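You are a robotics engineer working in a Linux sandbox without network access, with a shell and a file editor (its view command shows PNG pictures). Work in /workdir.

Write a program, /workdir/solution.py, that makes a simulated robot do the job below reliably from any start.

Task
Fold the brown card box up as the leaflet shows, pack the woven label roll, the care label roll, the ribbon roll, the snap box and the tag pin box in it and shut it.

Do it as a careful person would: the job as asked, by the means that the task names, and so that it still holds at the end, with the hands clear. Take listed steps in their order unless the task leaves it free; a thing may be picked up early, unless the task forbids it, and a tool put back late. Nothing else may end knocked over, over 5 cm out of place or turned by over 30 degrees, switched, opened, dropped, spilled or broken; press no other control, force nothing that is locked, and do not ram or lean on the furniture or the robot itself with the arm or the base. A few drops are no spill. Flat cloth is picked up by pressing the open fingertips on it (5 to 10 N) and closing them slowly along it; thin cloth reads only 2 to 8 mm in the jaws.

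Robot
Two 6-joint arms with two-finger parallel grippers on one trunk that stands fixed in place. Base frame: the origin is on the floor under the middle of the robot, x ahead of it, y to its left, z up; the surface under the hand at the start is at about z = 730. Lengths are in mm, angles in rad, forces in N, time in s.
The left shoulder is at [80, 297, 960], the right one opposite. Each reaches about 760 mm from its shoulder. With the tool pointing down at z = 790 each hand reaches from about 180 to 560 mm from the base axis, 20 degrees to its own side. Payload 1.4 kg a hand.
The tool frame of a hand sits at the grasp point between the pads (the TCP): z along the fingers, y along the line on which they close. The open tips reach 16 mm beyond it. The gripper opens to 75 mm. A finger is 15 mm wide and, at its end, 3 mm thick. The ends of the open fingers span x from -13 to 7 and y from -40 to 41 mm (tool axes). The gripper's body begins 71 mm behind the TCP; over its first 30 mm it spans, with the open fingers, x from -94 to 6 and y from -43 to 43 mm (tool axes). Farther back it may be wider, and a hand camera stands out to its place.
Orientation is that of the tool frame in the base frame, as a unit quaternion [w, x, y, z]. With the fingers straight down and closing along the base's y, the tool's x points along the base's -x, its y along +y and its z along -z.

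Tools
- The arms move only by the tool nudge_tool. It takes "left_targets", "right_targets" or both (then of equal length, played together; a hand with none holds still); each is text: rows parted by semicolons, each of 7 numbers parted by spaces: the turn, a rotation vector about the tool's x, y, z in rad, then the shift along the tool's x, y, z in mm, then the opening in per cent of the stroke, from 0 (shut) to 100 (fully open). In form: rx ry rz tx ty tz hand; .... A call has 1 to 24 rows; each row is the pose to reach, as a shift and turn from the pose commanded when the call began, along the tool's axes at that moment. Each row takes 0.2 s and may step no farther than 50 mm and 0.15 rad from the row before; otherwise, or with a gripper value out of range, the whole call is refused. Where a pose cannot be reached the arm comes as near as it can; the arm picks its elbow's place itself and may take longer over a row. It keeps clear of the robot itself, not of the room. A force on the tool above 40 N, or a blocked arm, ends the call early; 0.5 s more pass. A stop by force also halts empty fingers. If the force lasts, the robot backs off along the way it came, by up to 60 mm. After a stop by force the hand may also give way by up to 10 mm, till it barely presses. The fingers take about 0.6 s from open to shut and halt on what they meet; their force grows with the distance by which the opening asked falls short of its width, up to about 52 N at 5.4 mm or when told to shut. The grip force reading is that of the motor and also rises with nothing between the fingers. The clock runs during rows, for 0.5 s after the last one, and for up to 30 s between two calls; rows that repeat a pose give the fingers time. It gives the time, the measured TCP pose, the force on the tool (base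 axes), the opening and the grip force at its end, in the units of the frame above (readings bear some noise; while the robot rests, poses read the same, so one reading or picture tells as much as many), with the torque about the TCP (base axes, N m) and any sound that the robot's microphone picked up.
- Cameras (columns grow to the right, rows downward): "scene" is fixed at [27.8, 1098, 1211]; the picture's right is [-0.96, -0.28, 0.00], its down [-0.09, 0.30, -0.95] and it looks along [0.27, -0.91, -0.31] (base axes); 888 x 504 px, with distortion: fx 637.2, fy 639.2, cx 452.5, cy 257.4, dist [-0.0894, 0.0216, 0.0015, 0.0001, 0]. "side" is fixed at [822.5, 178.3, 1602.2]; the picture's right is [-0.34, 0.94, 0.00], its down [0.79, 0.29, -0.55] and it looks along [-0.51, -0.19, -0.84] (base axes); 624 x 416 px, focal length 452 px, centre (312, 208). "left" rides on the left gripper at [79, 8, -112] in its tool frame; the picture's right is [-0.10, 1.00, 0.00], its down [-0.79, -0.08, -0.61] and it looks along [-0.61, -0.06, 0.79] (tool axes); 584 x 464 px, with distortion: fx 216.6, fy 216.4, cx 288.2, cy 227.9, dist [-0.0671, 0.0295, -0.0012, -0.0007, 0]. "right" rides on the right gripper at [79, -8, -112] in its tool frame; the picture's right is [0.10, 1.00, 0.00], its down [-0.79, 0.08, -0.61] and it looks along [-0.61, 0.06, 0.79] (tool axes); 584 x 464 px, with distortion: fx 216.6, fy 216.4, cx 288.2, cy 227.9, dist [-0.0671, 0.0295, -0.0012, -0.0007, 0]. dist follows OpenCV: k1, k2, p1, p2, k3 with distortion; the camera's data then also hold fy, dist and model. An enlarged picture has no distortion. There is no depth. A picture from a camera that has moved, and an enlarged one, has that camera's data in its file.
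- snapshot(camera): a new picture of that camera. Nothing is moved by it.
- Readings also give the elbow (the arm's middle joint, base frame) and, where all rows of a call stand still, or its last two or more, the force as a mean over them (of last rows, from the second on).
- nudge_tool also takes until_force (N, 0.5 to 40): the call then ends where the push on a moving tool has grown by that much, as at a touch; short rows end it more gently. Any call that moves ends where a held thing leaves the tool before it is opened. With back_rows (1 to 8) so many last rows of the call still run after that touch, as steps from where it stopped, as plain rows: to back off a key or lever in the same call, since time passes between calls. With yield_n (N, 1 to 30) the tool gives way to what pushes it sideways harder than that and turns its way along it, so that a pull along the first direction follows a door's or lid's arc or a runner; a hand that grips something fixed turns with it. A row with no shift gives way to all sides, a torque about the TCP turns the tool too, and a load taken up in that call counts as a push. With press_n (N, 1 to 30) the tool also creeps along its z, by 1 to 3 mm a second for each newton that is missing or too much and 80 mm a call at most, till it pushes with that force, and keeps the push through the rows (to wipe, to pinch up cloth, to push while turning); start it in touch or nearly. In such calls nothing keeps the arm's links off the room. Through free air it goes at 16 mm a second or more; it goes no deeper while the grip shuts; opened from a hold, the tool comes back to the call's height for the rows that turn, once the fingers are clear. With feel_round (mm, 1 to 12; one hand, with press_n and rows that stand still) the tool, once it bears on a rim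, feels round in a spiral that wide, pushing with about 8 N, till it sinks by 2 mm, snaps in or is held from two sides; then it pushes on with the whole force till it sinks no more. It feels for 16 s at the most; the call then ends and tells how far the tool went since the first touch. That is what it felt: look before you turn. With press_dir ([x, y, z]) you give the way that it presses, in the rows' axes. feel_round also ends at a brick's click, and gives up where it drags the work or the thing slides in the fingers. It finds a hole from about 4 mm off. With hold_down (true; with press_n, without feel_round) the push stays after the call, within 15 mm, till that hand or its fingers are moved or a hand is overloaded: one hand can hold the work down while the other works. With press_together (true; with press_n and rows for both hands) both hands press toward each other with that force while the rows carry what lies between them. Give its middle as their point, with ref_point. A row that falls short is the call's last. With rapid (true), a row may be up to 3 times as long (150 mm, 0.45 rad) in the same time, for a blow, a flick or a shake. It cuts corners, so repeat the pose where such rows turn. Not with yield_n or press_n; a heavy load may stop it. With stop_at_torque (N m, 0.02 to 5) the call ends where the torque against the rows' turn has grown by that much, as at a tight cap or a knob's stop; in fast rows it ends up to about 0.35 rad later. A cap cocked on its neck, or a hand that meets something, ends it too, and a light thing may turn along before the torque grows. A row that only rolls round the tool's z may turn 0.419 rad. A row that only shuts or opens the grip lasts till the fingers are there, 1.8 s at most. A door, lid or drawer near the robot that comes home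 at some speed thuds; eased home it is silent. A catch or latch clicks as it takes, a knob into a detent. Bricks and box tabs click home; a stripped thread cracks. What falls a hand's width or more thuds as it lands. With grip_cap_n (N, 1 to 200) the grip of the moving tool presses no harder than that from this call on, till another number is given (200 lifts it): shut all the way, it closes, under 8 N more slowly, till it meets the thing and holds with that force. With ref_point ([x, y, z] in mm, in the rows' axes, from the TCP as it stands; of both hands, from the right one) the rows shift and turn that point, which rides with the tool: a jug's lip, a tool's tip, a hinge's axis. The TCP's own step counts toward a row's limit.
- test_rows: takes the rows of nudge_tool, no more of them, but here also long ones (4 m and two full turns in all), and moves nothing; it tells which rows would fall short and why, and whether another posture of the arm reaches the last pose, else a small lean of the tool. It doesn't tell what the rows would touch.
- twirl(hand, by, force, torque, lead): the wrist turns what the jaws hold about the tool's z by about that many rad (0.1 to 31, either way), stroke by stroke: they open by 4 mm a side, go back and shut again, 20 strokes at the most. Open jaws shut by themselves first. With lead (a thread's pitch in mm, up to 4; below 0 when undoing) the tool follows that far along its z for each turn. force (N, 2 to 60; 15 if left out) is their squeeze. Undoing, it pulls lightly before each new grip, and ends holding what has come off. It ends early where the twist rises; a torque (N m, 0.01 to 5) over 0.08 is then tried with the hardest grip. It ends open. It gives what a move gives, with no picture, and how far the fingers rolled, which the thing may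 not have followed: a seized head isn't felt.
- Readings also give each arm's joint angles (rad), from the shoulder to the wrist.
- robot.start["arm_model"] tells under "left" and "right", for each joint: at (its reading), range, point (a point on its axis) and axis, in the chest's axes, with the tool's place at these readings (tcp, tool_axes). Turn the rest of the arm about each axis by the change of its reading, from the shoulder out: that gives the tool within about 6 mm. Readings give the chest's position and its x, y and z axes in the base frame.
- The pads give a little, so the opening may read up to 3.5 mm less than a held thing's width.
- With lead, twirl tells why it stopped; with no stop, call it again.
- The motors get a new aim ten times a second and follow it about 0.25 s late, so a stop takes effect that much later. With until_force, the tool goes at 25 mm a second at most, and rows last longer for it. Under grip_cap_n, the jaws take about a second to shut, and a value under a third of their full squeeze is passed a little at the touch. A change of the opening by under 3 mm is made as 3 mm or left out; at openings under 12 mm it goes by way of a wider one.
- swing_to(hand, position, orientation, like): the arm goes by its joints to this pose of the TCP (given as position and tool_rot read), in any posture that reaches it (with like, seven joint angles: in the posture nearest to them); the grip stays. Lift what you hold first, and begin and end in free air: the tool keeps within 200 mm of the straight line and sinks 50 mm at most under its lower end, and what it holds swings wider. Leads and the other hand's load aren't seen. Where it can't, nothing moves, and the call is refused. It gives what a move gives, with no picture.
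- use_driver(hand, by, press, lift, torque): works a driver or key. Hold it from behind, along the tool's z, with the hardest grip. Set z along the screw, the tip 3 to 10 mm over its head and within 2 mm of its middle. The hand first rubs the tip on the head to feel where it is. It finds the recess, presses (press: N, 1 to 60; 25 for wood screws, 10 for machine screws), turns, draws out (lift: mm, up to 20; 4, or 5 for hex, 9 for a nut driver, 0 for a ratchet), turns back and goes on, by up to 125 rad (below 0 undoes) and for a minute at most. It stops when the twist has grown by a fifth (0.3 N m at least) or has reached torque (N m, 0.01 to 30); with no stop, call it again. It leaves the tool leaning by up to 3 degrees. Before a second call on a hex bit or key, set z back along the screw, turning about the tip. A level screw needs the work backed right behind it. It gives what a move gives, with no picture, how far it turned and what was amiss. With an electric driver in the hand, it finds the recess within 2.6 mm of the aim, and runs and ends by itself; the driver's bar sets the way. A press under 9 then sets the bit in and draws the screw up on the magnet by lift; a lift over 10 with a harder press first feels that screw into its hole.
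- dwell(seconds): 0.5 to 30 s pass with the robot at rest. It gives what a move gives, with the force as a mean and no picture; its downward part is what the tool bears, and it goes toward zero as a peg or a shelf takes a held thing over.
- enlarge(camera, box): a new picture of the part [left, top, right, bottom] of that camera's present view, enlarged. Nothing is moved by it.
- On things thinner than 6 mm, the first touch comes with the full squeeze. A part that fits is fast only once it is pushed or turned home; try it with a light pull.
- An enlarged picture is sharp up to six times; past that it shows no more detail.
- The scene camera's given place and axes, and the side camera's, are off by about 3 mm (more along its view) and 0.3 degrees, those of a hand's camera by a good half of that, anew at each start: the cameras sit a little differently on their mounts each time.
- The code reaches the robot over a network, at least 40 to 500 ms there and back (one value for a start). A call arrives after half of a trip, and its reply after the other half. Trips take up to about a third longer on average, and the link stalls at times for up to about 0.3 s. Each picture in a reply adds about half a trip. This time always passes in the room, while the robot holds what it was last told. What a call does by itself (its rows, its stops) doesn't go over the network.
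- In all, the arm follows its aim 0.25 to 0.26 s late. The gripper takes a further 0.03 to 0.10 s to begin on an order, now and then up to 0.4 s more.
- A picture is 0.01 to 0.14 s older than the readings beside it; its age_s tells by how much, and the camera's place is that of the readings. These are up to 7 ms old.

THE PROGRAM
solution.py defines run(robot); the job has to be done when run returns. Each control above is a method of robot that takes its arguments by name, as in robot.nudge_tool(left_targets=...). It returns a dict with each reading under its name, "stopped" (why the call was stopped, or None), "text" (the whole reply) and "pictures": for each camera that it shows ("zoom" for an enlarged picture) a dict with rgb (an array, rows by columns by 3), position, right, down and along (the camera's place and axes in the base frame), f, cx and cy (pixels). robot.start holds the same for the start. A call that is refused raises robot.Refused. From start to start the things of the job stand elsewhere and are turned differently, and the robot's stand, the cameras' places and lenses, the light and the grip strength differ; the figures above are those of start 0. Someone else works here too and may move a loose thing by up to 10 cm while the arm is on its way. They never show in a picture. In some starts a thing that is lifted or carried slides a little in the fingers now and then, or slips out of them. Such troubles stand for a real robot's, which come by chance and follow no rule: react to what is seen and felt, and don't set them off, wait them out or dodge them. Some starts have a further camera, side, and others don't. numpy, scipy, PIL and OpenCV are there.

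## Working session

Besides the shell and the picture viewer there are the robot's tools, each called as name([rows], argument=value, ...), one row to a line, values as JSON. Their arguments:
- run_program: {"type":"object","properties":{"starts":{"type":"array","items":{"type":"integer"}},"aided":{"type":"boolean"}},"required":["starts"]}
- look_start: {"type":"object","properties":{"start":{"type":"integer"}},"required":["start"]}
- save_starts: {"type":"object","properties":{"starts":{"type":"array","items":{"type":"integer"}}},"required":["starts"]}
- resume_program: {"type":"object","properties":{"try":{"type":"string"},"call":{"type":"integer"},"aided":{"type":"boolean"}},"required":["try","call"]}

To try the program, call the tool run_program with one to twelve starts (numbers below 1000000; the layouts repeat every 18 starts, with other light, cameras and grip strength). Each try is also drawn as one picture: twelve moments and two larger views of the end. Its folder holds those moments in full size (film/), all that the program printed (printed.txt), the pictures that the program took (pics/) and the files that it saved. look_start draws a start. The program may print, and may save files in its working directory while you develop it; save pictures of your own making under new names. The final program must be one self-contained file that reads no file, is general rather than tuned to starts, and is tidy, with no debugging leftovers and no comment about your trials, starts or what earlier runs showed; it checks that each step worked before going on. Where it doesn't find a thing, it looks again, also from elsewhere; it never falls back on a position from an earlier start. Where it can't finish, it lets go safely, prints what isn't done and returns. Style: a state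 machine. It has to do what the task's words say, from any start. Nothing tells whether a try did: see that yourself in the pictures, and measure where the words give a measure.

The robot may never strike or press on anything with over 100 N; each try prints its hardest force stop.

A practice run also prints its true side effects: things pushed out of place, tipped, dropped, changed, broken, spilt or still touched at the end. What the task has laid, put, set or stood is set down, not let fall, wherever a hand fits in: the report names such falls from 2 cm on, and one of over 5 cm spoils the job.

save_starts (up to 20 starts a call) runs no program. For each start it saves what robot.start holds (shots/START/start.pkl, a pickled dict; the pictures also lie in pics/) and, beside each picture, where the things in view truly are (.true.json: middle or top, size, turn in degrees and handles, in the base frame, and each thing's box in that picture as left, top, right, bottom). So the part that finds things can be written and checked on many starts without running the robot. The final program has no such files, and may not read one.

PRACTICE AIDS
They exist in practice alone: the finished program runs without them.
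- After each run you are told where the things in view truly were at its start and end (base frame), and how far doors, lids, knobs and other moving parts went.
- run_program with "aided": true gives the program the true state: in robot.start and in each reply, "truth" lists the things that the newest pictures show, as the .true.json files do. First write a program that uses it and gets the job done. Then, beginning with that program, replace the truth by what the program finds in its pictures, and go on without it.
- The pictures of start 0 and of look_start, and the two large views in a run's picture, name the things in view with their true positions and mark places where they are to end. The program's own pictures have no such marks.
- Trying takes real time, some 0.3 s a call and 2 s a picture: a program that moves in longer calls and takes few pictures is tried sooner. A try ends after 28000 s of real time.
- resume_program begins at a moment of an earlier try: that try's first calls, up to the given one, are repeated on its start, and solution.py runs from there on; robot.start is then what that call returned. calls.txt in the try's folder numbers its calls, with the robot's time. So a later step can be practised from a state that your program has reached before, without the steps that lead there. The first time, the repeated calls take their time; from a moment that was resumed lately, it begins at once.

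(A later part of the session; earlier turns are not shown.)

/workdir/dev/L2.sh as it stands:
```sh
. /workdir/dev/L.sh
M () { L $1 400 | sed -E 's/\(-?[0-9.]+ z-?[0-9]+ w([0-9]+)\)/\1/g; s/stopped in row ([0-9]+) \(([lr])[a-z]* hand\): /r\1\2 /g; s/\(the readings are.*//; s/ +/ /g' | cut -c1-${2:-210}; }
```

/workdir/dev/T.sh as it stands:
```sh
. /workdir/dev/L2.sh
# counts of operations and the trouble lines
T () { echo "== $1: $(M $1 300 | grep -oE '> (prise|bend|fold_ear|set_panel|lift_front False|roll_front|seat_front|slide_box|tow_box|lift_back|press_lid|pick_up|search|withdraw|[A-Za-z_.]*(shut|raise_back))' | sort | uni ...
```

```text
truly, at the start (base frame, mm): brown card box middle [278.0, -134.0, 731.0], turned -155.0 degrees; woven label roll middle [571.0, -136.0, 739.0], turned 99.0 degrees; brown card box inside top [279.0, -135.0, 733.0], turned -155.0 degrees; care label roll middle [538.0, -352.0, 740.0], turned -56.0 degrees; ribbon roll middle [423.0, 27.0, 738.0], turned -85.0 degrees; snap box middle [470.0, -67.0, 740.0], turned -7.0 degrees; tag pin box middle [499.0, 50.0, 740.0], turned 158.0 degrees; brown card box lid middle [352.0, -291.0, 731.0], turned to -0.0 degrees (shut 90.0, open 0.0); brown card box left front ear middle [347.0, 0.0, 731.0], turned to -0.0 degrees (shut 90.0, open 0.0); brown card box lid flap middle [385.0, -363.0, 731.0], turned to 0.0 degrees (shut 90.0, open 0.0); brown card box back wall middle [316.0, -215.0, 731.0], turned to -0.0 degrees (shut 90.0, open 0.0); brown card box right lid wing middle [254.0, -339.0, 731.0], turned to 0.0 degrees (shut 90.0, open 0.0); brown card box left lid wing middle [451.0, -247.0, 731.0], turned to 0.0 degrees (shut 90.0, open 0.0); brown card box inner wall middle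 [218.0, -6.0, 731.0], turned to 0.0 degrees (shut 90.0, open 0.0); brown card box right back ear middle [208.0, -264.0, 731.0], turned to 0.0 degrees (shut 90.0, open 0.0); brown card box wall top middle [229.0, -29.0, 731.0], turned to -0.0 degrees (shut 90.0, open 0.0)
truly, at the end (base frame, mm): brown card box middle [393.0, 28.0, 731.0], turned -175.0 degrees; woven label roll middle [340.0, 0.0, 742.0], turned 73.0 degrees; brown card box inside top [393.0, 27.0, 733.0], turned -175.0 degrees; care label roll middle [395.0, 1.0, 743.0], turned -23.0 degrees; ribbon roll middle [451.0, 4.0, 741.0], turned -127.0 degrees; snap box middle [347.0, 53.0, 743.0], turned 8.0 degrees; tag pin box middle [428.0, 56.0, 743.0], turned -176.0 degrees; small square tray middle [270.0, 360.0, 741.0], turned -90.0 degrees; thread reel middle [315.0, 470.0, 757.0], turned 90.0 degrees; spare label bundle middle [235.0, 472.0, 742.0], turned -84.0 degrees; folded yellow t-shirt middle [475.0, 400.0, 761.0], turned -89.0 degrees; folded yellow t-shirt middle [485.0, 404.0, 740.0], turned -91.0 degrees; brown card box wall top middle [387.0, 92.0, 777.0], turned to 89.2 degrees (shut 90.0, open 0.0); brown card box front wall middle [387.0, 95.0, 754.0], turned to 89.3 degrees (shut 90.0, open 0.0); brown card box inner wall middle [388.0, 88.0, 755.0], turned to 90.0 degrees (shut 90.0, open 0.0); brown card box lid flap middle [388.0, 83.0, 752.0], turned to 83.8 degrees (shut 90.0, open 0.0)
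truly, parts that move: brown card box lid turns from 90 (shut) to 0 (open) degrees: -0 at the start, -0.5 to 95.7 on the way, 95.7 at the end; brown card box left front ear turns from 90 (shut) to 0 (open) degrees: -0 at the start, -24.5 to 153.3 on the way, 89.6 at the end; brown card box lid flap turns from 90 (shut) to 0 (open) degrees: 0 at the start, 0 to 118 on the way, 83.8 at the end; brown card box back wall turns from 90 (shut) to 0 (open) degrees: -0 at the start, -1 to 90.6 on the way, 87.4 at the end; brown card box right lid wing turns from 90 (shut) to 0 (open) degrees: 0 at the start, 0 to 172 on the way, 89.6 at the end; brown card box left lid wing turns from 90 (shut) to 0 (open) degrees: 0 at the start, 0 to 172 on the way, 96.2 at the end; brown card box inner wall turns from 90 (shut) to 0 (open) degrees: 0 at the start, -0.1 to 103.1 on the way, 90 at the end; brown card box right back ear turns from 90 (shut) to 0 (open) degrees: 0 at the start, -24.7 to 171.7 on the way, 89.4 at the end

start 140: the program ran to its end; ended at 1379 s after 781 calls; force stops 1, the hardest at 40 N; side effects: none; picture: runs/158_start140/film.png
truly, at the start (base frame, mm): brown card box middle [438.0, 231.0, 731.0], turned 145.0 degrees; woven label roll middle [520.0, -42.0, 739.0], turned 133.0 degrees; brown card box inside top [437.0, 230.0, 733.0], turned 145.0 degrees; care label roll middle [673.0, -36.0, 740.0], turned 174.0 degrees; ribbon roll middle [642.0, 33.0, 738.0], turned -100.0 degrees; snap box middle [622.0, 107.0, 740.0], turned -33.0 degrees; tag pin box middle [629.0, 394.0, 740.0], turned -8.0 degrees; brown card box right back ear middle [290.0, 228.0, 731.0], turned to 0.0 degrees (shut 90.0, open 0.0); brown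 card box right side middle [341.0, 300.0, 731.0], turned to 0.0 degrees (shut 90.0, open 0.0); brown card box lid flap middle [292.0, 25.0, 731.0], turned to 0.0 degrees (shut 90.0, open 0.0); brown card box right lid wing middle [248.0, 151.0, 731.0], turned to 0.0 degrees (shut 90.0, open 0.0); brown card box back wall middle [386.0, 159.0, 731.0], turned to -0.0 degrees (shut 90.0, open 0.0); brown card box right front ear middle [394.0, 375.0, 731.0], turned to -0.0 degrees (shut 90.0, open 0.0); brown card box lid middle [338.0, 90.0, 731.0], turned to -0.0 degrees (shut 90.0, open 0.0); brown card box left lid wing middle [425.0, 25.0, 731.0], turned to 0.0 degrees (shut 90.0, open 0.0); brown card box front wall middle [490.0, 304.0, 731.0], turned to -0.0 degrees (shut 90.0, open 0.0)
truly, at the end (base frame, mm): brown card box middle [384.0, 28.0, 731.0], turned -177.0 degrees; woven label roll middle [327.0, 0.0, 742.0], turned 59.0 degrees; brown card box inside top [384.0, 26.0, 733.0], turned -177.0 degrees; care label roll middle [384.0, 2.0, 743.0], turned 163.0 degrees; ribbon roll middle [441.0, 5.0, 741.0], turned -127.0 degrees; snap box middle [345.0, 52.0, 743.0], turned 2.0 degrees; tag pin box middle [416.0, 60.0, 743.0], turned -177.0 degrees; small square tray middle [370.0, 510.0, 741.0], turned -90.0 degrees; brown card box wall top middle [381.0, 91.0, 777.0], turned to 86.9 degrees (shut 90.0, open 0.0); brown card box right front ear middle [313.0, 87.0, 754.0], turned to 89.6 degrees (shut 90.0, open 0.0); brown card box front wall middle [381.0, 94.0, 754.0], turned to 89.4 degrees (shut 90.0, open 0.0); brown card box inner wall middle [381.0, 87.0, 755.0], turned to 92.2 degrees (shut 90.0, open 0.0); brown card box lid flap middle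 [381.0, 83.0, 753.0], turned to 84.4 degrees (shut 90.0, open 0.0); brown card box left front ear middle [449.0, 95.0, 754.0], turned to 89.6 degrees (shut 90.0, open 0.0); brown card box right back ear middle [317.0, -40.0, 754.0], turned to 89.4 degrees (shut 90.0, open 0.0); brown card box back wall middle [388.0, -40.0, 754.0], turned to 87.4 degrees (shut 90.0, open 0.0)
truly, parts that move: brown card box right back ear turns from 90 (shut) to 0 (open) degrees: 0 at the start, -28.7 to 165.6 on the way, 89.4 at the end; brown card box right side turns from 90 (shut) to 0 (open) degrees: 0 at the start, 0 to 149.8 on the way, 89.1 at the end; brown card box lid flap turns from 90 (shut) to 0 (open) degrees: 0 at the start, 0 to 133 on the way, 84.4 at the end; brown card box right lid wing turns from 90 (shut) to 0 (open) degrees: 0 at the start, 0 to 172 on the way, 90 at the end; brown card box back wall turns from 90 (shut) to 0 (open) degrees: -0 at the start, -1.7 to 90.6 on the way, 87.4 at the end; brown card box right front ear turns from 90 (shut) to 0 (open) degrees: -0 at the start, -28.5 to 163.9 on the way, 89.6 at the end; brown card box lid turns from 90 (shut) to 0 (open) degrees: -0 at the start, -0.5 to 95.2 on the way, 95.2 at the end; brown card box left lid wing turns from 90 (shut) to 0 (open) degrees: 0 at the start, 0 to 172 on the way, 96.4 at the end

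start 141: the program ran to its end; ended at 1537 s after 788 calls; force stops 0; side effects: none; picture: runs/158_start141/film.png
truly, at the start (base frame, mm): brown card box middle [483.0, 128.0, 731.0], turned 164.0 degrees; woven label roll middle [568.0, -239.0, 739.0], turned 81.0 degrees; brown card box inside top [482.0, 126.0, 733.0], turned 164.0 degrees; care label roll middle [622.0, -60.0, 740.0], turned 75.0 degrees; ribbon roll middle [673.0, 123.0, 738.0], turned 0.0 degrees; snap box middle [687.0, 231.0, 740.0], turned 176.0 degrees; tag pin box middle [679.0, 311.0, 740.0], turned 26.0 degrees; brown card box right front ear middle [394.0, 249.0, 731.0], turned to -0.0 degrees (shut 90.0, open 0.0); brown card box right side middle [368.0, 161.0, 731.0], turned to 0.0 degrees (shut 90.0, open 0.0); brown card box right back ear middle [344.0, 76.0, 731.0], turned to 0.0 degrees (shut 90.0, open 0.0); brown card box front wall middle [508.0, 213.0, 731.0], turned to -0.0 degrees (shut 90.0, open 0.0); brown card box wall top middle [515.0, 238.0, 731.0], turned to -0.0 degrees (shut 90.0, open 0.0); brown card box inner wall middle [522.0, 263.0, 731.0], turned to 0.0 degrees (shut 90.0, open 0.0); brown card box back wall middle [458.0, 42.0, 731.0], turned to -0.0 degrees (shut 90.0, open 0.0); small square tray middle [420.0, 460.0, 741.0], turned -90.0 degrees; brown card box right lid wing middle [329.0, -11.0, 731.0], turned to 0.0 degrees (shut 90.0, open 0.0)
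truly, at the end (base frame, mm): brown card box middle [377.0, 31.0, 731.0], turned -175.0 degrees; brown card box inside top [377.0, 29.0, 733.0], turned -175.0 degrees; care label roll middle [378.0, 4.0, 743.0], turned 80.0 degrees; ribbon roll middle [434.0, 11.0, 741.0], turned 33.0 degrees; snap box middle [334.0, 57.0, 743.0], turned -175.0 degrees; tag pin box middle [411.0, 63.0, 743.0], turned -175.0 degrees; small square tray middle [420.0, 460.0, 741.0], turned -90.0 degrees; brown card box wall top middle [371.0, 94.0, 777.0], turned to 88.1 degrees (shut 90.0, open 0.0); brown card box right front ear middle [303.0, 88.0, 754.0], turned to 89.6 degrees (shut 90.0, open 0.0); brown card box front wall middle [371.0, 97.0, 754.0], turned to 89.4 degrees (shut 90.0, open 0.0); brown card box inner wall middle [371.0, 90.0, 755.0], turned to 91.3 degrees (shut 90.0, open 0.0); brown card box lid flap middle [372.0, 86.0, 752.0], turned to 83.7 degrees (shut 90.0, open 0.0); spare label bundle middle [385.0, 572.0, 742.0], turned -84.0 degrees; brown card box left front ear middle [439.0, 100.0, 754.0], turned to 89.6 degrees (shut 90.0, open 0.0); thread reel middle [465.0, 570.0, 757.0], turned 90.0 degrees; brown card box right back ear middle [311.0, -39.0, 754.0], turned to 89.5 degrees (shut 90.0, open 0.0)
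truly, parts that move: brown card box right front ear turns from 90 (shut) to 0 (open) degrees: -0 at the start, -27.2 to 170.7 on the way, 89.6 at the end; brown card box right side turns from 90 (shut) to 0 (open) degrees: 0 at the start, 0 to 149 on the way, 89.1 at the end; brown card box right back ear turns from 90 (shut) to 0 (open) degrees: 0 at the start, -27.4 to 172 on the way, 89.5 at the end; brown card box front wall turns from 90 (shut) to 0 (open) degrees: -0 at the start, -0.1 to 91.3 on the way, 89.4 at the end; brown card box wall top turns from 90 (shut) to 0 (open) degrees: -0 at the start, -0.2 to 98.7 on the way, 88.1 at the end; brown card box inner wall turns from 90 (shut) to 0 (open) degrees: 0 at the start, -1.2 to 111.3 on the way, 91.3 at the end; brown card box back wall turns from 90 (shut) to 0 (open) degrees: -0 at the start, -1.7 to 90.7 on the way, 87.4 at the end; brown card box right lid wing turns from 90 (shut) to 0 (open) degrees: 0 at the start, 0 to 172 on the way, 89.4 at the end

start 142: the program ran to its end; ended at 1365 s after 711 calls; force stops 0; side effects: none; picture: runs/158_start142/film.png
truly, at the start (base frame, mm): brown card box middle [380.0, -93.0, 731.0], turned -159.0 degrees; woven label roll middle [539.0, -385.0, 739.0], turned 155.0 degrees; brown card box inside top [381.0, -94.0, 733.0], turned -159.0 degrees; care label roll middle [660.0, -175.0, 740.0], turned -3.0 degrees; ribbon roll middle [645.0, -274.0, 738.0], turned 28.0 degrees; snap box middle [578.0, -12.0, 740.0], turned 2.0 degrees; tag pin box middle [659.0, 33.0, 740.0], turned -177.0 degrees; thread reel middle [415.0, 420.0, 757.0], turned 90.0 degrees; spare label bundle middle [335.0, 422.0, 742.0], turned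 -84.0 degrees; brown card box right back ear middle [301.0, -218.0, 731.0], turned to 0.0 degrees (shut 90.0, open 0.0); brown card box right lid wing middle [343.0, -296.0, 731.0], turned to 0.0 degrees (shut 90.0, open 0.0); brown card box right side middle [269.0, -136.0, 731.0], turned to 0.0 degrees (shut 90.0, open 0.0); brown card box back wall middle [412.0, -176.0, 731.0], turned to -0.0 degrees (shut 90.0, open 0.0); small square tray middle [370.0, 310.0, 741.0], turned -90.0 degrees; brown card box lid middle [443.0, -254.0, 731.0], turned to -0.0 degrees (shut 90.0, open 0.0); brown card box lid flap middle [472.0, -328.0, 731.0], turned to 0.0 degrees (shut 90.0, open 0.0)
truly, at the end (base frame, mm): brown card box middle [382.0, 31.0, 731.0], turned -179.0 degrees; woven label roll middle [379.0, 2.0, 742.0], turned -173.0 degrees; brown card box inside top [382.0, 29.0, 733.0], turned -179.0 degrees; care label roll middle [435.0, 5.0, 743.0], turned -45.0 degrees; ribbon roll middle [325.0, 4.0, 741.0], turned 149.0 degrees; snap box middle [342.0, 58.0, 743.0], turned 1.0 degrees; tag pin box middle [419.0, 59.0, 743.0], turned -179.0 degrees; small square tray middle [370.0, 310.0, 741.0], turned -90.0 degrees; spare label bundle middle [335.0, 422.0, 742.0], turned -84.0 degrees; thread reel middle [415.0, 420.0, 757.0], turned 90.0 degrees; brown card box wall top middle [380.0, 95.0, 777.0], turned to 89.0 degrees (shut 90.0, open 0.0); brown card box right front ear middle [312.0, 93.0, 754.0], turned to 89.6 degrees (shut 90.0, open 0.0); brown card box front wall middle [380.0, 98.0, 754.0], turned to 89.3 degrees (shut 90.0, open 0.0); brown card box inner wall middle [380.0, 91.0, 755.0], turned to 90.1 degrees (shut 90.0, open 0.0); brown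 card box lid flap middle [380.0, 86.0, 752.0], turned to 83.9 degrees (shut 90.0, open 0.0); brown card box left front ear middle [448.0, 96.0, 753.0], turned to 89.6 degrees (shut 90.0, open 0.0)
truly, parts that move: brown card box right back ear turns from 90 (shut) to 0 (open) degrees: 0 at the start, -28.5 to 163.4 on the way, 89.4 at the end; brown card box right lid wing turns from 90 (shut) to 0 (open) degrees: 0 at the start, 0 to 172 on the way, 90.2 at the end; brown card box right side turns from 90 (shut) to 0 (open) degrees: 0 at the start, 0 to 149.7 on the way, 90.2 at the end; brown card box back wall turns from 90 (shut) to 0 (open) degrees: -0 at the start, -1.3 to 90.6 on the way, 87.4 at the end; brown card box lid turns from 90 (shut) to 0 (open) degrees: -0 at the start, -4.6 to 95.6 on the way, 95.6 at the end; brown card box lid flap turns from 90 (shut) to 0 (open) degrees: 0 at the start, 0 to 111.2 on the way, 83.9 at the end; brown card box left front ear turns from 90 (shut) to 0 (open) degrees: -0 at the start, -31.8 to 170.2 on the way, 89.6 at the end; brown card box wall top turns from 90 (shut) to 0 (open) degrees: -0 at the start, -0.7 to 99.1 on the way, 89 at the end

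start 143: the program ran to its end; ended at 1241 s after 692 calls; force stops 0; side effects: none; picture: runs/158_start143/film.png
truly, at the start (base frame, mm): brown card box middle [355.0, 145.0, 731.0], turned 142.0 degrees; woven label roll middle [613.0, -75.0, 739.0], turned -128.0 degrees; brown card box inside top [354.0, 143.0, 733.0], turned 142.0 degrees; care label roll middle [530.0, -44.0, 740.0], turned -51.0 degrees; ribbon roll middle [609.0, 67.0, 738.0], turned 117.0 degrees; snap box middle [645.0, 278.0, 740.0], turned -101.0 degrees; tag pin box middle [503.0, 312.0, 740.0], turned -7.0 degrees; brown card box right front ear middle [317.0, 290.0, 731.0], turned to -0.0 degrees (shut 90.0, open 0.0); brown card box right side middle [261.0, 218.0, 731.0], turned to 0.0 degrees (shut 90.0, open 0.0); brown card box front wall middle [410.0, 215.0, 731.0], turned to -0.0 degrees (shut 90.0, open 0.0); brown card box wall top middle [426.0, 235.0, 731.0], turned to -0.0 degrees (shut 90.0, open 0.0); brown card box inner wall middle [441.0, 255.0, 731.0], turned to -0.0 degrees (shut 90.0, open 0.0); brown card box right back ear middle [207.0, 148.0, 731.0], turned to 0.0 degrees (shut 90.0, open 0.0); brown card box back wall middle [300.0, 74.0, 731.0], turned to -0.0 degrees (shut 90.0, open 0.0); brown card box left front ear middle [505.0, 144.0, 731.0], turned to -0.0 degrees (shut 90.0, open 0.0); brown card box left side middle [449.0, 71.0, 731.0], turned to 0.0 degrees (shut 90.0, open 0.0)
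truly, at the end (base frame, mm): brown card box middle [387.0, 26.0, 731.0], turned -176.0 degrees; woven label roll middle [386.0, -3.0, 742.0], turned -139.0 degrees; brown card box inside top [387.0, 24.0, 733.0], turned -176.0 degrees; care label roll middle [331.0, -6.0, 743.0], turned -63.0 degrees; ribbon roll middle [445.0, 4.0, 741.0], turned 121.0 degrees; snap box middle [343.0, 51.0, 743.0], turned -174.0 degrees; tag pin box middle [420.0, 54.0, 743.0], turned 4.0 degrees; small square tray middle [320.0, 460.0, 741.0], turned -90.0 degrees; brown card box wall top middle [383.0, 89.0, 777.0], turned to 88.2 degrees (shut 90.0, open 0.0); thread reel middle [365.0, 570.0, 757.0], turned 90.0 degrees; brown card box right front ear middle [315.0, 85.0, 754.0], turned to 89.6 degrees (shut 90.0, open 0.0); brown card box front wall middle [382.0, 93.0, 754.0], turned to 89.4 degrees (shut 90.0, open 0.0); brown card box inner wall middle [383.0, 86.0, 755.0], turned to 91.0 degrees (shut 90.0, open 0.0); brown card box lid flap middle [383.0, 81.0, 752.0], turned to 83.8 degrees (shut 90.0, open 0.0); folded yellow t-shirt middle [525.0, 501.0, 761.0], turned -89.0 degrees; brown card box right back ear middle [320.0, -42.0, 754.0], turned to 89.5 degrees (shut 90.0, open 0.0)
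truly, parts that move: brown card box right front ear turns from 90 (shut) to 0 (open) degrees: -0 at the start, -25 to 162.5 on the way, 89.6 at the end; brown card box right side turns from 90 (shut) to 0 (open) degrees: 0 at the start, 0 to 148.3 on the way, 90.3 at the end; brown card box front wall turns from 90 (shut) to 0 (open) degrees: -0 at the start, -0.2 to 93.2 on the way, 89.4 at the end; brown card box wall top turns from 90 (shut) to 0 (open) degrees: -0 at the start, -0.2 to 98.5 on the way, 88.2 at the end; brown card box inner wall turns from 90 (shut) to 0 (open) degrees: -0 at the start, -0 to 111.2 on the way, 91 at the end; brown card box right back ear turns from 90 (shut) to 0 (open) degrees: 0 at the start, -25.2 to 167.9 on the way, 89.5 at the end; brown card box back wall turns from 90 (shut) to 0 (open) degrees: -0 at the start, -1.7 to 90.6 on the way, 87.4 at the end; brown card box left front ear turns from 90 (shut) to 0 (open) degrees: -0 at the start, -24.5 to 151.9 on the way, 89.6 at the end

start 155: the program ran to its end; ended at 1579 s after 751 calls; force stops 0; side effects: none; picture: runs/158_start155/film.png
truly, at the start (base frame, mm): brown card box middle [371.0, 12.0, 731.0], turned -30.0 degrees; woven label roll middle [589.0, -211.0, 739.0], turned 108.0 degrees; brown card box inside top [372.0, 13.0, 733.0], turned -30.0 degrees; care label roll middle [623.0, -112.0, 740.0], turned -11.0 degrees; ribbon roll middle [588.0, 33.0, 738.0], turned -110.0 degrees; snap box middle [656.0, 255.0, 740.0], turned 94.0 degrees; tag pin box middle [681.0, 132.0, 740.0], turned -29.0 degrees; thread reel middle [365.0, 520.0, 757.0], turned 90.0 degrees; spare label bundle middle [285.0, 522.0, 742.0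], turned -84.0 degrees; small square tray middle [320.0, 410.0, 741.0], turned -90.0 degrees; folded yellow t-shirt middle [525.0, 451.0, 761.0], turned -89.0 degrees; folded yellow t-shirt middle [535.0, 455.0, 740.0], turned -91.0 degrees; brown card box left lid wing middle [365.0, 218.0, 731.0], turned to 0.0 degrees (shut 90.0, open 0.0); brown card box lid flap middle [497.0, 231.0, 731.0], turned to 0.0 degrees (shut 90.0, open 0.0); brown card box left back ear middle [312.0, 148.0, 731.0], turned to 0.0 degrees (shut 90.0, open 0.0); brown card box inner wall middle [301.0, -110.0, 731.0], turned to 0.0 degrees (shut 90.0, open 0.0)
truly, at the end (base frame, mm): brown card box middle [387.0, -47.0, 731.0], turned -6.0 degrees; woven label roll middle [386.0, -22.0, 742.0], turned 134.0 degrees; brown card box inside top [387.0, -45.0, 733.0], turned -6.0 degrees; care label roll middle [334.0, -17.0, 743.0], turned 120.0 degrees; ribbon roll middle [446.0, -27.0, 741.0], turned -23.0 degrees; snap box middle [342.0, -65.0, 743.0], turned -5.0 degrees; tag pin box middle [419.0, -74.0, 743.0], turned 174.0 degrees; small square tray middle [320.0, 410.0, 741.0], turned -90.0 degrees; thread reel middle [365.0, 520.0, 757.0], turned 90.0 degrees; spare label bundle middle [285.0, 522.0, 742.0], turned -84.0 degrees; brown card box wall top middle [380.0, -110.0, 777.0], turned to 85.7 degrees (shut 90.0, open 0.0); brown card box left front ear middle [313.0, -103.0, 754.0], turned to 89.6 degrees (shut 90.0, open 0.0); brown card box front wall middle [380.0, -113.0, 754.0], turned to 89.4 degrees (shut 90.0, open 0.0); brown card box inner wall middle [381.0, -106.0, 755.0], turned to 93.7 degrees (shut 90.0, open 0.0); brown card box lid flap middle [381.0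, -102.0, 752.0], turned to 83.6 degrees (shut 90.0, open 0.0); folded yellow t-shirt middle [525.0, 451.0, 761.0], turned -89.0 degrees
truly, parts that move: brown card box left lid wing turns from 90 (shut) to 0 (open) degrees: 0 at the start, 0 to 172 on the way, 89.8 at the end; brown card box lid flap turns from 90 (shut) to 0 (open) degrees: 0 at the start, 0 to 110 on the way, 83.6 at the end; brown card box left back ear turns from 90 (shut) to 0 (open) degrees: 0 at the start, -77.9 to 167.9 on the way, 89.5 at the end; brown card box inner wall turns from 90 (shut) to 0 (open) degrees: 0 at the start, 0 to 119.4 on the way, 93.7 at the end; brown card box lid turns from 90 (shut) to 0 (open) degrees: -0 at the start, -0.4 to 95.6 on the way, 95.6 at the end; brown card box right front ear turns from 90 (shut) to 0 (open) degrees: -0 at the start, -31.2 to 152.9 on the way, 89.6 at the end; brown card box back wall turns from 90 (shut) to 0 (open) degrees: -0 at the start, -1.6 to 90.6 on the way, 87.4 at the end; brown card box front wall turns from 90 (shut) to 0 (open) degrees: -0 at the start, -0.1 to 90.8 on the way, 89.4 at the end

start 156: the program ran to its end; ended at 1842 s after 1149 calls; force stops 0; side effects: none; picture: runs/158_start156/film.png
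truly, at the start (base frame, mm): brown card box middle [439.0, -25.0, 731.0], turned -158.0 degrees; woven label roll middle [709.0, -210.0, 739.0], turned -125.0 degrees; brown card box inside top [440.0, -27.0, 733.0], turned -158.0 degrees; care label roll middle [714.0, -290.0, 740.0], turned -98.0 degrees; ribbon roll middle [704.0, -82.0, 738.0], turned 87.0 degrees; snap box middle [688.0, 78.0, 740.0], turned -137.0 degrees; tag pin box middle [585.0, 214.0, 740.0], turned 155.0 degrees; brown card box right back ear middle [361.0, -152.0, 731.0], turned to 0.0 degrees (shut 90.0, open 0.0); brown card box right lid wing middle [403.0, -229.0, 731.0], turned to 0.0 degrees (shut 90.0, open 0.0); brown card box right side middle [328.0, -70.0, 731.0], turned to 0.0 degrees (shut 90.0, open 0.0); brown card box back wall middle [472.0, -108.0, 731.0], turned to -0.0 degrees (shut 90.0, open 0.0); brown card box inner wall middle [387.0, 105.0, 731.0], turned to 0.0 degrees (shut 90.0, open 0.0); brown card box wall top middle [396.0, 82.0, 731.0], turned to -0.0 degrees (shut 90.0, open 0.0); brown card box front wall middle [406.0, 58.0, 731.0], turned to -0.0 degrees (shut 90.0, open 0.0); brown card box right front ear middle [294.0, 16.0, 731.0], turned to -0.0 degrees (shut 90.0, open 0.0); brown card box lid middle [503.0, -186.0, 731.0], turned to -0.0 degrees (shut 90.0, open 0.0)
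truly, at the end (base frame, mm): brown card box middle [381.0, 28.0, 731.0], turned -179.0 degrees; woven label roll middle [385.0, 2.0, 742.0], turned -127.0 degrees; brown card box inside top [381.0, 26.0, 733.0], turned -179.0 degrees; care label roll middle [436.0, -1.0, 743.0], turned -125.0 degrees; ribbon roll middle [323.0, 9.0, 754.0], turned -146.0 degrees; snap box middle [688.0, 78.0, 740.0], turned -137.0 degrees; tag pin box middle [585.0, 214.0, 740.0], turned 155.0 degrees; brown card box lid flap middle [386.0, -181.0, 838.0], turned to 58.6 degrees (shut 90.0, open 0.0); brown card box right lid wing middle [292.0, -125.0, 802.0], turned to 89.9 degrees (shut 90.0, open 0.0); small square tray middle [420.0, 360.0, 741.0], turned -90.0 degrees; spare label bundle middle [385.0, 472.0, 742.0], turned -84.0 degrees; brown card box lid middle [385.0, -130.0, 786.0], turned to 3.7 degrees (shut 90.0, open 0.0); thread reel middle [465.0, 470.0, 757.0], turned 90.0 degrees; brown card box wall top middle [380.0, 91.0, 777.0], turned to 86.6 degrees (shut 90.0, open 0.0); brown card box right front ear middle [311.0, 90.0, 755.0], turned to 89.6 degrees (shut 90.0, open 0.0); brown card box left lid wing middle [474.0, -121.0, 802.0], turned to 97.6 degrees (shut 90.0, open 0.0)
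truly, parts that move: brown card box right back ear turns from 90 (shut) to 0 (open) degrees: 0 at the start, -28.8 to 172 on the way, 82.4 at the end; brown card box right lid wing turns from 90 (shut) to 0 (open) degrees: 0 at the start, 0 to 172 on the way, 89.9 at the end; brown card box right side turns from 90 (shut) to 0 (open) degrees: 0 at the start, 0 to 149.8 on the way, 89 at the end; brown card box back wall turns from 90 (shut) to 0 (open) degrees: -0 at the start, -2.2 to 55.1 on the way, 28.9 at the end; brown card box inner wall turns from 90 (shut) to 0 (open) degrees: 0 at the start, -0.5 to 111.2 on the way, 92.5 at the end; brown card box wall top turns from 90 (shut) to 0 (open) degrees: -0 at the start, -0.4 to 99 on the way, 86.6 at the end; brown card box front wall turns from 90 (shut) to 0 (open) degrees: -0 at the start, -0.2 to 91 on the way, 89.4 at the end; brown card box right front ear turns from 90 (shut) to 0 (open) degrees: -0 at the start, -28.7 to 161.2 on the way, 89.6 at the end

start 157: the program ran to its end; ended at 1315 s after 780 calls; force stops 1, the hardest at 40 N; side effects: none; picture: runs/158_start157/film.png
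truly, at the start (base frame, mm): brown card box middle [278.0, -134.0, 731.0], turned -155.0 degrees; woven label roll middle [571.0, -136.0, 739.0], turned 99.0 degrees; brown card box inside top [279.0, -135.0, 733.0], turned -155.0 degrees; care label roll middle [538.0, -352.0, 740.0], turned -56.0 degrees; ribbon roll middle [423.0, 27.0, 738.0], turned -85.0 degrees; snap box middle [470.0, -67.0, 740.0], turned -7.0 degrees; tag pin box middle [499.0, 50.0, 740.0], turned 158.0 degrees; thread reel middle [315.0, 470.0, 757.0], turned 90.0 degrees; folded yellow t-shirt middle [475.0, 400.0, 761.0], turned -89.0 degrees; folded yellow t-shirt middle [485.0, 404.0, 740.0], turned -91.0 degrees; spare label bundle middle [235.0, 472.0, 742.0], turned -84.0 degrees; small square tray middle [270.0, 360.0, 741.0], turned -90.0 degrees; brown card box back wall middle [316.0, -215.0, 731.0], turned to -0.0 degrees (shut 90.0, open 0.0); brown card box lid middle [352.0, -291.0, 731.0], turned to -0.0 degrees (shut 90.0, open 0.0); brown card box right back ear middle [208.0, -264.0, 731.0], turned to 0.0 degrees (shut 90.0, open 0.0); brown card box right lid wing middle [254.0, -339.0, 731.0], turned to 0.0 degrees (shut 90.0, open 0.0)
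truly, at the end (base frame, mm): brown card box middle [391.0, 41.0, 731.0], turned -174.0 degrees; woven label roll middle [339.0, 10.0, 742.0], turned 74.0 degrees; brown card box inside top [392.0, 39.0, 733.0], turned -174.0 degrees; care label roll middle [393.0, 12.0, 743.0], turned -22.0 degrees; ribbon roll middle [450.0, 21.0, 741.0], turned -125.0 degrees; snap box middle [351.0, 62.0, 743.0], turned -176.0 degrees; tag pin box middle [420.0, 73.0, 743.0], turned -174.0 degrees; small square tray middle [270.0, 360.0, 741.0], turned -90.0 degrees; thread reel middle [315.0, 470.0, 757.0], turned 90.0 degrees; spare label bundle middle [235.0, 472.0, 742.0], turned -84.0 degrees; folded yellow t-shirt middle [475.0, 400.0, 761.0], turned -89.0 degrees; folded yellow t-shirt middle [485.0, 404.0, 740.0], turned -91.0 degrees; brown card box wall top middle [385.0, 104.0, 777.0], turned to 88.6 degrees (shut 90.0, open 0.0); brown card box right front ear middle [318.0, 97.0, 754.0], turned to 89.6 degrees (shut 90.0, open 0.0); brown card box front wall middle [385.0, 107.0, 754.0], turned to 89.3 degrees (shut 90.0, open 0.0); brown card box inner wall middle [385.0, 100.0, 755.0], turned to 90.5 degrees (shut 90.0, open 0.0)
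truly, parts that move: brown card box back wall turns from 90 (shut) to 0 (open) degrees: -0 at the start, -1.3 to 90.6 on the way, 87.4 at the end; brown card box lid turns from 90 (shut) to 0 (open) degrees: -0 at the start, -0.4 to 95.7 on the way, 95.6 at the end; brown card box right back ear turns from 90 (shut) to 0 (open) degrees: 0 at the start, -26.6 to 163.1 on the way, 89.4 at the end; brown card box right lid wing turns from 90 (shut) to 0 (open) degrees: 0 at the start, 0 to 172 on the way, 90.1 at the end; brown card box left front ear turns from 90 (shut) to 0 (open) degrees: -0 at the start, -22.6 to 155.3 on the way, 89.6 at the end; brown card box left lid wing turns from 90 (shut) to 0 (open) degrees: 0 at the start, 0 to 172 on the way, 96.1 at the end; brown card box left side turns from 90 (shut) to 0 (open) degrees: 0 at the start, 0 to 147.3 on the way, 90.4 at the end; brown card box lid flap turns from 90 (shut) to 0 (open) degrees: 0 at the start, 0 to 115.2 on the way, 83.9 at the end

start 159: the program ran to its end; ended at 1376 s after 773 calls; force stops 0; side effects: none; picture: runs/158_start159/film.png
truly, at the start (base frame, mm): brown card box middle [483.0, 127.0, 731.0], turned 164.0 degrees; woven label roll middle [568.0, -239.0, 739.0], turned 81.0 degrees; brown card box inside top [482.0, 126.0, 733.0], turned 164.0 degrees; care label roll middle [622.0, -61.0, 740.0], turned 75.0 degrees; ribbon roll middle [673.0, 123.0, 738.0], turned 0.0 degrees; snap box middle [687.0, 231.0, 740.0], turned 176.0 degrees; tag pin box middle [679.0, 311.0, 740.0], turned 26.0 degrees; brown card box right lid wing middle [329.0, -11.0, 731.0], turned to 0.0 degrees (shut 90.0, open 0.0); brown card box right side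 middle [368.0, 161.0, 731.0], turned to 0.0 degrees (shut 90.0, open 0.0); brown card box right front ear middle [394.0, 249.0, 731.0], turned to -0.0 degrees (shut 90.0, open 0.0); brown card box lid flap middle [412.0, -115.0, 731.0], turned to 0.0 degrees (shut 90.0, open 0.0); brown card box lid middle [434.0, -39.0, 731.0], turned to -0.0 degrees (shut 90.0, open 0.0); brown card box right back ear middle [344.0, 75.0, 731.0], turned to 0.0 degrees (shut 90.0, open 0.0); brown card box back wall middle [458.0, 42.0, 731.0], turned to -0.0 degrees (shut 90.0, open 0.0); brown card box front wall middle [508.0, 213.0, 731.0], turned to -0.0 degrees (shut 90.0, open 0.0); brown card box wall top middle [515.0, 238.0, 731.0], turned to -0.0 degrees (shut 90.0, open 0.0)
truly, at the end (base frame, mm): brown card box middle [378.0, 29.0, 731.0], turned -175.0 degrees; woven label roll middle [324.0, -1.0, 742.0], turned 132.0 degrees; brown card box inside top [378.0, 27.0, 733.0], turned -175.0 degrees; care label roll middle [378.0, 0.0, 743.0], turned 80.0 degrees; ribbon roll middle [436.0, 10.0, 741.0], turned 49.0 degrees; snap box middle [336.0, 55.0, 743.0], turned -174.0 degrees; tag pin box middle [414.0, 60.0, 743.0], turned 5.0 degrees; small square tray middle [420.0, 460.0, 741.0], turned -90.0 degrees; brown card box wall top middle [373.0, 92.0, 777.0], turned to 88.3 degrees (shut 90.0, open 0.0); brown card box right front ear middle [306.0, 86.0, 753.0], turned to 89.6 degrees (shut 90.0, open 0.0); brown card box front wall middle [372.0, 95.0, 754.0], turned to 89.4 degrees (shut 90.0, open 0.0); brown card box inner wall middle [373.0, 88.0, 755.0], turned to 90.8 degrees (shut 90.0, open 0.0); brown card box lid flap middle [373.0, 84.0, 752.0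], turned to 83.9 degrees (shut 90.0, open 0.0); spare label bundle middle [385.0, 572.0, 742.0], turned -84.0 degrees; brown card box left front ear middle [440.0, 98.0, 754.0], turned to 89.6 degrees (shut 90.0, open 0.0); thread reel middle [465.0, 570.0, 757.0], turned 90.0 degrees
truly, parts that move: brown card box right lid wing turns from 90 (shut) to 0 (open) degrees: 0 at the start, 0 to 172 on the way, 89.7 at the end; brown card box right side turns from 90 (shut) to 0 (open) degrees: 0 at the start, 0 to 149.1 on the way, 91.3 at the end; brown card box right front ear turns from 90 (shut) to 0 (open) degrees: -0 at the start, -27.3 to 168.8 on the way, 89.6 at the end; brown card box lid flap turns from 90 (shut) to 0 (open) degrees: 0 at the start, 0 to 111.5 on the way, 83.9 at the end; brown card box lid turns from 90 (shut) to 0 (open) degrees: -0 at the start, -3.1 to 95.6 on the way, 95.6 at the end; brown card box right back ear turns from 90 (shut) to 0 (open) degrees: 0 at the start, -27.5 to 171.8 on the way, 89.5 at the end; brown card box back wall turns from 90 (shut) to 0 (open) degrees: -0 at the start, -1.3 to 90.7 on the way, 87.4 at the end; brown card box front wall turns from 90 (shut) to 0 (open) degrees: -0 at the start, -0.2 to 92 on the way, 89.4 at the end
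```

```bash
cd /workdir; . dev/T.sh; for r in runs/158_*; do T $r 150; done
```

```text
== runs/158_start136: bend6 fold_ear6 lift_back2 lift_front1 pick_up8 prise5 roll_front1 search1 seat_front1 set_panel2 slide_box4 tow_box3 DONE 705 1375.2
== runs/158_start137: bend11 fold_ear5 lift_back1 lift_front1 pick_up8 prise11 roll_front1 search1 seat_front1 set_panel2 slide_box8 tow_box3 withdraw8 DONE 868 1593.4
[75]> bend left side 170 L s25 (-25,0,-1,0.2) R s21 gap31 LOOK@78 1 (0.463,1) 
sides: the box has moved
[100]> bend left side 170 L s23 (-25,0,-1,0.12) R s22 gap33 LOOK@103 0.992 (0.291,0.992) [-4 -0.4 1 ]
sides: the box has moved
[136]> bend left side 170 L s25 (-25,0.15,-1,0.2) R s22 gap36 LOOK@139 0.986 (0.377,0.986) 
sides: the box has moved
[172]> bend left side 170 L s25 (-25,0,-1,0.2) R s22 gap43 LOOK@175 1.01 (0.531,1.01) 
sides: the box has moved
[197]> bend left side 170 L s25 (-25,0.15,-1,0.12) R s21 gap39 LOOK@200 0.986 (0.307,0.986) 
sides: the box has moved
[233]> bend left side 170 L s25 (-25,0.15,-1,0.2) R s20 gap38 LOOK@236 0.993 (0.572,0.993) 
sides: the box has moved
[598]> bend right wing 170 L s12 (26,-0.3,-1,0.2) R s18 gap25 LOOK@602 1.01 (1.01) SHORT@611 12
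cover: a pose was out of reach
> pick_up (woven label roll,right,24,0.262) ISS@697 wlr 
pack: the woven label roll has moved
== runs/158_start138: bend6 fold_ear7 lift_back1 lift_front1 pick_up7 prise5 roll_front1 search1 seat_front1 set_panel2 slide_box6 tow_box3 DONE 762 1314.5
== runs/158_start139: bend6 fold_ear5 lift_back1 lift_front1 pick_up9 prise6 roll_front1 search1 seat_front1 set_panel2 slide_box4 tow_box3 DONE 726 1249.4
== runs/158_start140: bend6 fold_ear6 lift_back1 lift_front1 pick_up10 prise6 roll_front2 search1 seat_front1 set_panel2 slide_box5 tow_box3 withdraw3 DONE 781 1378.7
[53]> slide_box L s25 ((0,-140),left,0.25,0.25,9) R s25 ((0,200),right,0.5,0,9) gap38 STOP@59 r12r the forc
sides: stopped: r12r the force on the tool passed its limit at 40 N 
> pick_up (tag pin box,left,31,3.14) 
pack: the tag pin box has moved
> pick_up (tag pin box,left,24,4.71)
pack: the tag pin box has moved
== runs/158_start141: bend8 fold_ear5 lift_back1 lift_front2 pick_up10 prise6 roll_front1 search1 seat_front1 set_panel2 slide_box4 tow_box3 DONE 788 1537.2
== runs/158_start142: bend6 fold_ear5 lift_back1 lift_front1 pick_up8 prise5 roll_front1 search1 seat_front1 set_panel2 slide_box5 tow_box3 DONE 711 1364.5
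== runs/158_start143: bend6 fold_ear5 lift_back1 lift_front1 pick_up6 prise6 roll_front1 search1 seat_front1 set_panel2 slide_box6 tow_box3 DONE 692 1240.7
== runs/158_start155: bend5 fold_ear7 lift_back1 lift_front1 pick_up8 prise5 roll_front2 search1 seat_front1 set_panel2 slide_box5 tow_box3 withdraw1 DONE 751 1579.2
> pick_up (tag pin box,left,42,3.14) SHORT@667 0
pack: a pose was out of reach
== runs/158_start156: bend8 fold_ear6 lift_back1 lift_front1 pick_up4 prise6 roll_front2 search17 seat_front1 set_panel2 slide_box6 tow_box3 withdraw16 Not done: could not get past pack (state pack). The lid is not shut. Still to pack: ribbon
> pick_up (ribbon roll,right,42,0.524) 
pack: the ribbon roll has moved
[718]> search = (ribbon roll)
pack: the ribbon roll was not found
[747]> search = (ribbon roll)
pack: the ribbon roll was not found
[776]> search = (ribbon roll)
pack: the ribbon roll was not found
[801]> search = (ribbon roll)
pack: the ribbon roll was not found
[828]> search = (ribbon roll)
pack: the ribbon roll was not found
[855]> search = (ribbon roll)
pack: the ribbon roll was not found
[882]> search = (ribbon roll)
pack: the ribbon roll was not found
[909]> search = (ribbon roll)
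pack: the ribbon roll was not found
[936]> search = (ribbon roll)
pack: the ribbon roll was not found
[963]> search = (ribbon roll)
pack: the ribbon roll was not found
[990]> search = (ribbon roll)
pack: the ribbon roll was not found
[1017]> search = (ribbon roll)
pack: the ribbon roll was not found
[1044]> search = (ribbon roll)
pack: the ribbon roll was not found
[1071]> search = (ribbon roll)
pack: the ribbon roll was not found
[1098]> search = (ribbon roll)
pack: the ribbon roll was not found
[1125]> search = (ribbon roll)
pack: the ribbon roll was not found
== runs/158_start157: bend5 fold_ear6 lift_back1 lift_front1 pick_up12 prise5 roll_front1 search1 seat_front1 set_panel2 slide_box5 tow_box3 withdraw3 DONE 780 1315.0
> pick_up (snap box,right,37,4.71) 
clear: the snap box has moved
> pick_up (snap box,right,37,4.71) 
clear: the snap box has moved
> lid True R s25 (0,0,-1,0) L s19 (0,0,-1,0) gap55 STOP@755 r5r the force
shut: stopped: r5r the force on the tool passed its limit at 40 N 
== runs/158_start159: bend6 fold_ear4 lift_back1 lift_front2 pick_up10 prise6 roll_front1 search1 seat_front1 set_panel2 slide_box5 tow_box3 withdraw1 DONE 773 1375.4
[483]> bend left wing 170 R s14 (-26,0.3,1,0.2) L s21 gap31 SHORT@499 12
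cover: a pose was out of reach
```

```bash
cd /workdir; . dev/T.sh; M runs/158_start156 330 | sed -n '/lift_back/,/^\[747\]/p' | cut -c1-330; echo; M runs/158_start137 260 | sed -n '3,26p'; ls runs/158_start156/i07*.pkl runs/158_start156/i06*.pkl | tr '\n' ' '; cat src/3_finding.py
```

```text
> lift_back R s25 (right wing,-15,-1) L s25 gap29 377,32,-178 back=15 lid=4/-0 rw=91/90
[612]> lid False R s25 (-30,0,-1,0) L s25 (0,0,-1,0) gap108 376,32,-178 back=44 lid=5/6
[625]hold woven label roll slot (right,47,0.262) s14
> pick_up (woven label roll,right,47,0.262) ITEM@630 wlr 1.69 [-2 10] 0
> set_down None way n24 zmax130 s17 to [377 6 733] wlr [0 26] 380,32,-178 
[648]hold care label roll slot (right,42,0) s4
> pick_up (care label roll,right,42,0) ITEM@651 clr 2.42 [1 11] 0 ITEM@653 clr 2.09 [1 11] 0
> set_down None way n24 zmax130 s2 to [436 10 733] LOOK@662 0.694 (0.694,0,0.694) [-5 1.3 1.3] clr [-56 24] 380,33,-178 clr [-54 29]
[671]hold ribbon roll slot (right,47,0.262) s-12
hold ribbon roll spot (right,47,0.262) s-10
> draw_nearer ribbon roll R s25 (right,1.2,-1.6,[-0.9 -0.3 0 ]) ITEM@674 rr 2.11 [-3 10] 0 ITEM@676 rr 2.09 [-5 14] 0
[681]hold ribbon roll slot (right,42,0.524) s-11
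hold ribbon roll spot (right,42,0.524) s14
> pick_up (ribbon roll,right,42,0.524) ITEM@684 rr 1.84 [-6 9] 0
pack: the ribbon roll has moved
> withdraw 380,33,-178 
[690]hold ribbon roll slot (right,42,0.262) s-10
> pick_up (ribbon roll,right,42,0.262) MISS@695 rr MISS@695 rr
> set_down None way n18 zmax179 s5 to [325 7 733] rr [56 24] GAP@711 -5 @714 FAIL 0.69 383,31,-178 @718 0.66 377,28,-177 back=41/29 MISS@718 rr MISS@718 rr
[718]> search = (ribbon roll)
pack: the ribbon roll was not found
> withdraw @743 FAIL 0.71 377,28,-177 back=41 @747 0.73 376,29,-177 back=40/29
[747]> search = (ribbon roll)

[37]> slide_box R s25 ((0,-140),right,0,0,9) L s25 ((0,200),left,0,0,9) gap101 386,-21,-12 
> slide_box R s25 ((0,-140),right,0,0,9) L s25 ((0,200),left,0,0,9) gap170 LOOK@52 0.986 (0.986) [-0.4 6.3 1.7] 394,-25,-7 
> prise left side R s25 (0,0,1,0) 75 75 64 64 63 75 63 63 62 = True
[75]> bend left side 170 L s25 (-25,0,-1,0.2) R s21 gap31 LOOK@78 1 (0.463,1) 
sides: the box has moved
> withdraw 387,-23,-7 ls=1 lfe=1/0 lbe=3/0
[85]> prise left side R s24 (0,0,1,0) 75 74 64 63 62 75 62 62 61 = True
[100]> bend left side 170 L s23 (-25,0,-1,0.12) R s22 gap33 LOOK@103 0.992 (0.291,0.992) [-4 -0.4 1 ]
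sides: the box has moved
> withdraw 380,-23,-8 ls=3 lfe=2/0 lbe=3/0
[110]> slide_box R s25 ((55,-140),right,0,0.25,9) L s25 ((0,200),left,0,0,9) gap219 393,-25,-5 
> prise left side R s25 (0,0,1,0) LOOK@124 1.01 (1.01) 75 75 60 57 56 75 57 56 55 = True
[136]> bend left side 170 L s25 (-25,0.15,-1,0.2) R s22 gap36 LOOK@139 0.986 (0.377,0.986) 
sides: the box has moved
> withdraw 385,-25,-5 ls=3 lfe=3/0 lbe=5/0
[145]> slide_box R s25 ((0,-140),right,0,0.25,9) L s25 ((0,200),left,0,0,9) gap210 396,-24,-4 
> prise left side R s25 (-25,0,1,0) 75 75 65 61 60 74 61 60 58 = True
[172]> bend left side 170 L s25 (-25,0,-1,0.2) R s22 gap43 LOOK@175 1.01 (0.531,1.01) 
sides: the box has moved
> withdraw 388,-23,-4 ls=3 lfe=3/0 lbe=6/0
[182]> prise left side R s24 (-25,0,1,0) 75 75 59 58 56 75 63 56 54 = True
[197]> bend left side 170 L s25 (-25,0.15,-1,0.12) R s21 gap39 LOOK@200 0.986 (0.307,0.986) 
sides: the box has moved
> withdraw 379,-23,-5 ls=6 lfe=4/0 lbe=6/0
runs/158_start156/i0628.pkl runs/158_start156/i0630.pkl runs/158_start156/i0648.pkl runs/158_start156/i0651.pkl runs/158_start156/i0653.pkl runs/158_start156/i0671.pkl runs/158_start156/i0674.pkl runs/158_start156/i0676.pkl runs/158_start156/i0684.pkl runs/158_start156/i0693.pkl runs/158_start156/i0695.pkl runs/158_start156/i0718.pkl runs/158_start156/i0722.pkl runs/158_start156/i0726.pkl runs/158_start156/i0730.pkl runs/158_start156/i0734.pkl runs/158_start156/i0738.pkl runs/158_start156/i0751.pkl runs/158_start156/i0755.pkl runs/158_start156/i0759.pkl runs/158_start156/i0763.pkl runs/158_start156/i0767.pkl runs/158_start156/i0780.pkl runs/158_start156/i0784.pkl runs/158_start156/i0788.pkl runs/158_start156/i0792.pkl runs/158_start156/i0796.pkl "§ Finding the items"
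def find_table_edge(belief,picture,limit):
    """The x of the table's near edge: the farthest long line across the view up to a limit, or None."""
    corner,step=np.array([130,-540]),2;pixels,_=picture.plan_view(belief.camera(picture),corner,(540,120),step,TABLE)
    card=picture.box_mask(belief.view(picture),panel_frames(belief.angles()))
    clear=cv2.erode(sample(picture.free*(1-card),pixels),np.ones((1,7),np.uint8))>0.9
    slope=cv2.blur(cv2.Sobel(sample(picture.light,pixels),-1,1,0,scale=1/8),(1,9))
    on_line=cv2.dilate(np.abs(slope),np.ones((1,5),np.uint8))>0.012
    share=(on_line&clear).sum(0)/np.maximum(clear.sum(0),150);lines=corner[0]+step*(np.flatnonzero(share>0.65)-2)
    return max(lines[lines<=limit],default=None)
def colour_map(picture,colour):
    """How much each pixel looks like the body of an item of that colour."""
    red,yellow=picture.red,picture.yellow
    if colour=='red': return np.clip(red-np.abs(yellow),0,1.3)
    if colour=='blue': return ramp(-yellow,0.05,0.35)*ramp(-red,0.02,0.2)
    if colour=='green': return ramp(-red,0.05,0.35)*ramp(yellow,0.0,0.15)
    return picture.light if colour=='white' else -picture.light
def ring_mean(layer,inner,outer,sector=None):
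    y,x=np.mgrid[-outer:outer+1,-outer:outer+1];ring=(np.hypot(x,y)>=inner)&(np.hypot(x,y)<=outer)
    if sector is not None: ring&=np.abs(wrap(np.arctan2(y,x)-sector*np.pi/3))<np.pi/6
    return cv2.filter2D(layer,-1,np.float32(ring/ring.sum()))
def ring_roughness(layer,inner,outer):
    """How much a ring varies, beyond the even slope that shading gives."""
    mean=ring_mean(layer,inner,outer);variance=ring_mean(layer**2,inner,outer)-mean**2
    for ticks in np.indices(layer.shape,np.float32):
        variance-=(ring_mean(layer*ticks,inner,outer)-mean*ticks)**2*4/(inner**2+outer**2)
    return np.sqrt(np.maximum(variance,0))
def roll_response(colour,layer,tint):
    """How well a roll is centred on each pixel of a plan view at 1 mm a pixel; 1 is a sure match."""
    sectors=range(6)
    if colour=='white':
        steps=np.sort([ring_mean(layer,17,21,s)-ring_mean(layer,25,29,s) for s in sectors],0)
        core=ring_mean(layer,8,10);groove=np.minimum(ring_mean(layer,0,4),ring_mean(layer,13,16))-core
        plain=ramp(ring_roughness(layer,13,20),0.16,0.08)*ramp(ring_mean(tint,12,20),0.25,0.15)
        return np.sqrt(np.maximum(steps[1]+steps[2],0)*np.maximum(groove+0.005,0)/0.015)*plain
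    body=np.min([ring_mean(layer,12,19,s) for s in sectors],0);response=body-ring_mean(layer,0,8)
    if colour=='red': return response/0.35*ramp(body,0.35,0.6)
    own=ring_mean(tint,12,19)
    contrasts=[np.maximum(body-ring_mean(layer,27,31,s),2*(ring_mean(tint,27,31,s)-own)) for s in sectors]
    return response/0.6*ramp(np.sort(contrasts,0)[2],0.1,0.35)*ramp(own,0.6,0.4)
def match_carton(name,layer,slant):
    """Match a small box's label, rim and sides in a plan view. Returns the score, the pixel and the turn."""
    half=45;best=(0,None,0)
    def paint(corners):
        mask=np.zeros((2*half+1,)*2,np.uint8)
        return np.float32(cv2.fillConvexPoly(mask,cv2.convexHull(np.int32((corners[:,:2]+half)*8)),1,shift=3))
    for offsets in(np.arange(0,180,9),np.arange(-6,7,1.5)):
        for yaw in best[2]+np.radians(offsets):
            top,label=(item_outline(name,grow)@rot_z(yaw).T for grow in(0,-3.5))
            template=cv2.GaussianBlur(paint(np.r_[top,top+slant])-paint(label),(0,0),1.2)
            _,peak,_,at=cv2.minMaxLoc(cv2.matchTemplate(layer,template,cv2.TM_CCOEFF_NORMED))
            if peak>best[0]: best=(peak,np.array(at)+half,yaw)
    return best[0]/0.6,best[1],best[2]
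def find_item(name,picture,camera,middle,half,z):
    """Look for an item standing at height z within half (x, y) of middle. Returns a score and its place."""
    item=ITEMS[name];top=z+item.height;edge=36
    colour=np.float32(colour_map(picture,item.colour))
    def plan(middle,half):
        corner=np.round(middle[:2])-half
        return corner,*picture.plan_view(camera,corner,(2*half[1]+1,2*half[0]+1),1,top)
    corner,pixels,seen=plan(middle,np.array(half)+edge);layer=sample(colour,pixels)
    if item.is_round:
        tint=sample(np.float32(np.hypot(picture.red,picture.yellow)),pixels)
        response=roll_response(item.colour,layer,tint)*(ring_mean(np.float32(seen),0,24)>0.97)
        _,score,_,at=cv2.minMaxLoc(cv2.GaussianBlur(response,(0,0),1.5)[edge:-edge,edge:-edge])
        return score,frame(p=[*(corner+at+edge),z])
    _,amount,_,at=cv2.minMaxLoc(ring_mean(layer,0,34)[edge:-edge,edge:-edge])
    if amount<0.04: return 0,None
    middle=corner+at+edge;corner,pixels,seen=plan(middle,np.array([75,75]))
    slant=(camera[:3,3]-[*middle,top])*item.height/(camera[2,3]-z)
    score,at,yaw=match_carton(name,sample(colour,pixels),slant)
    if at is None or not seen[at[1]-28:at[1]+29,at[0]-28:at[0]+29].all(): return 0,None
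    return score,frame(rot_z(yaw),[*(corner+at),z])
```

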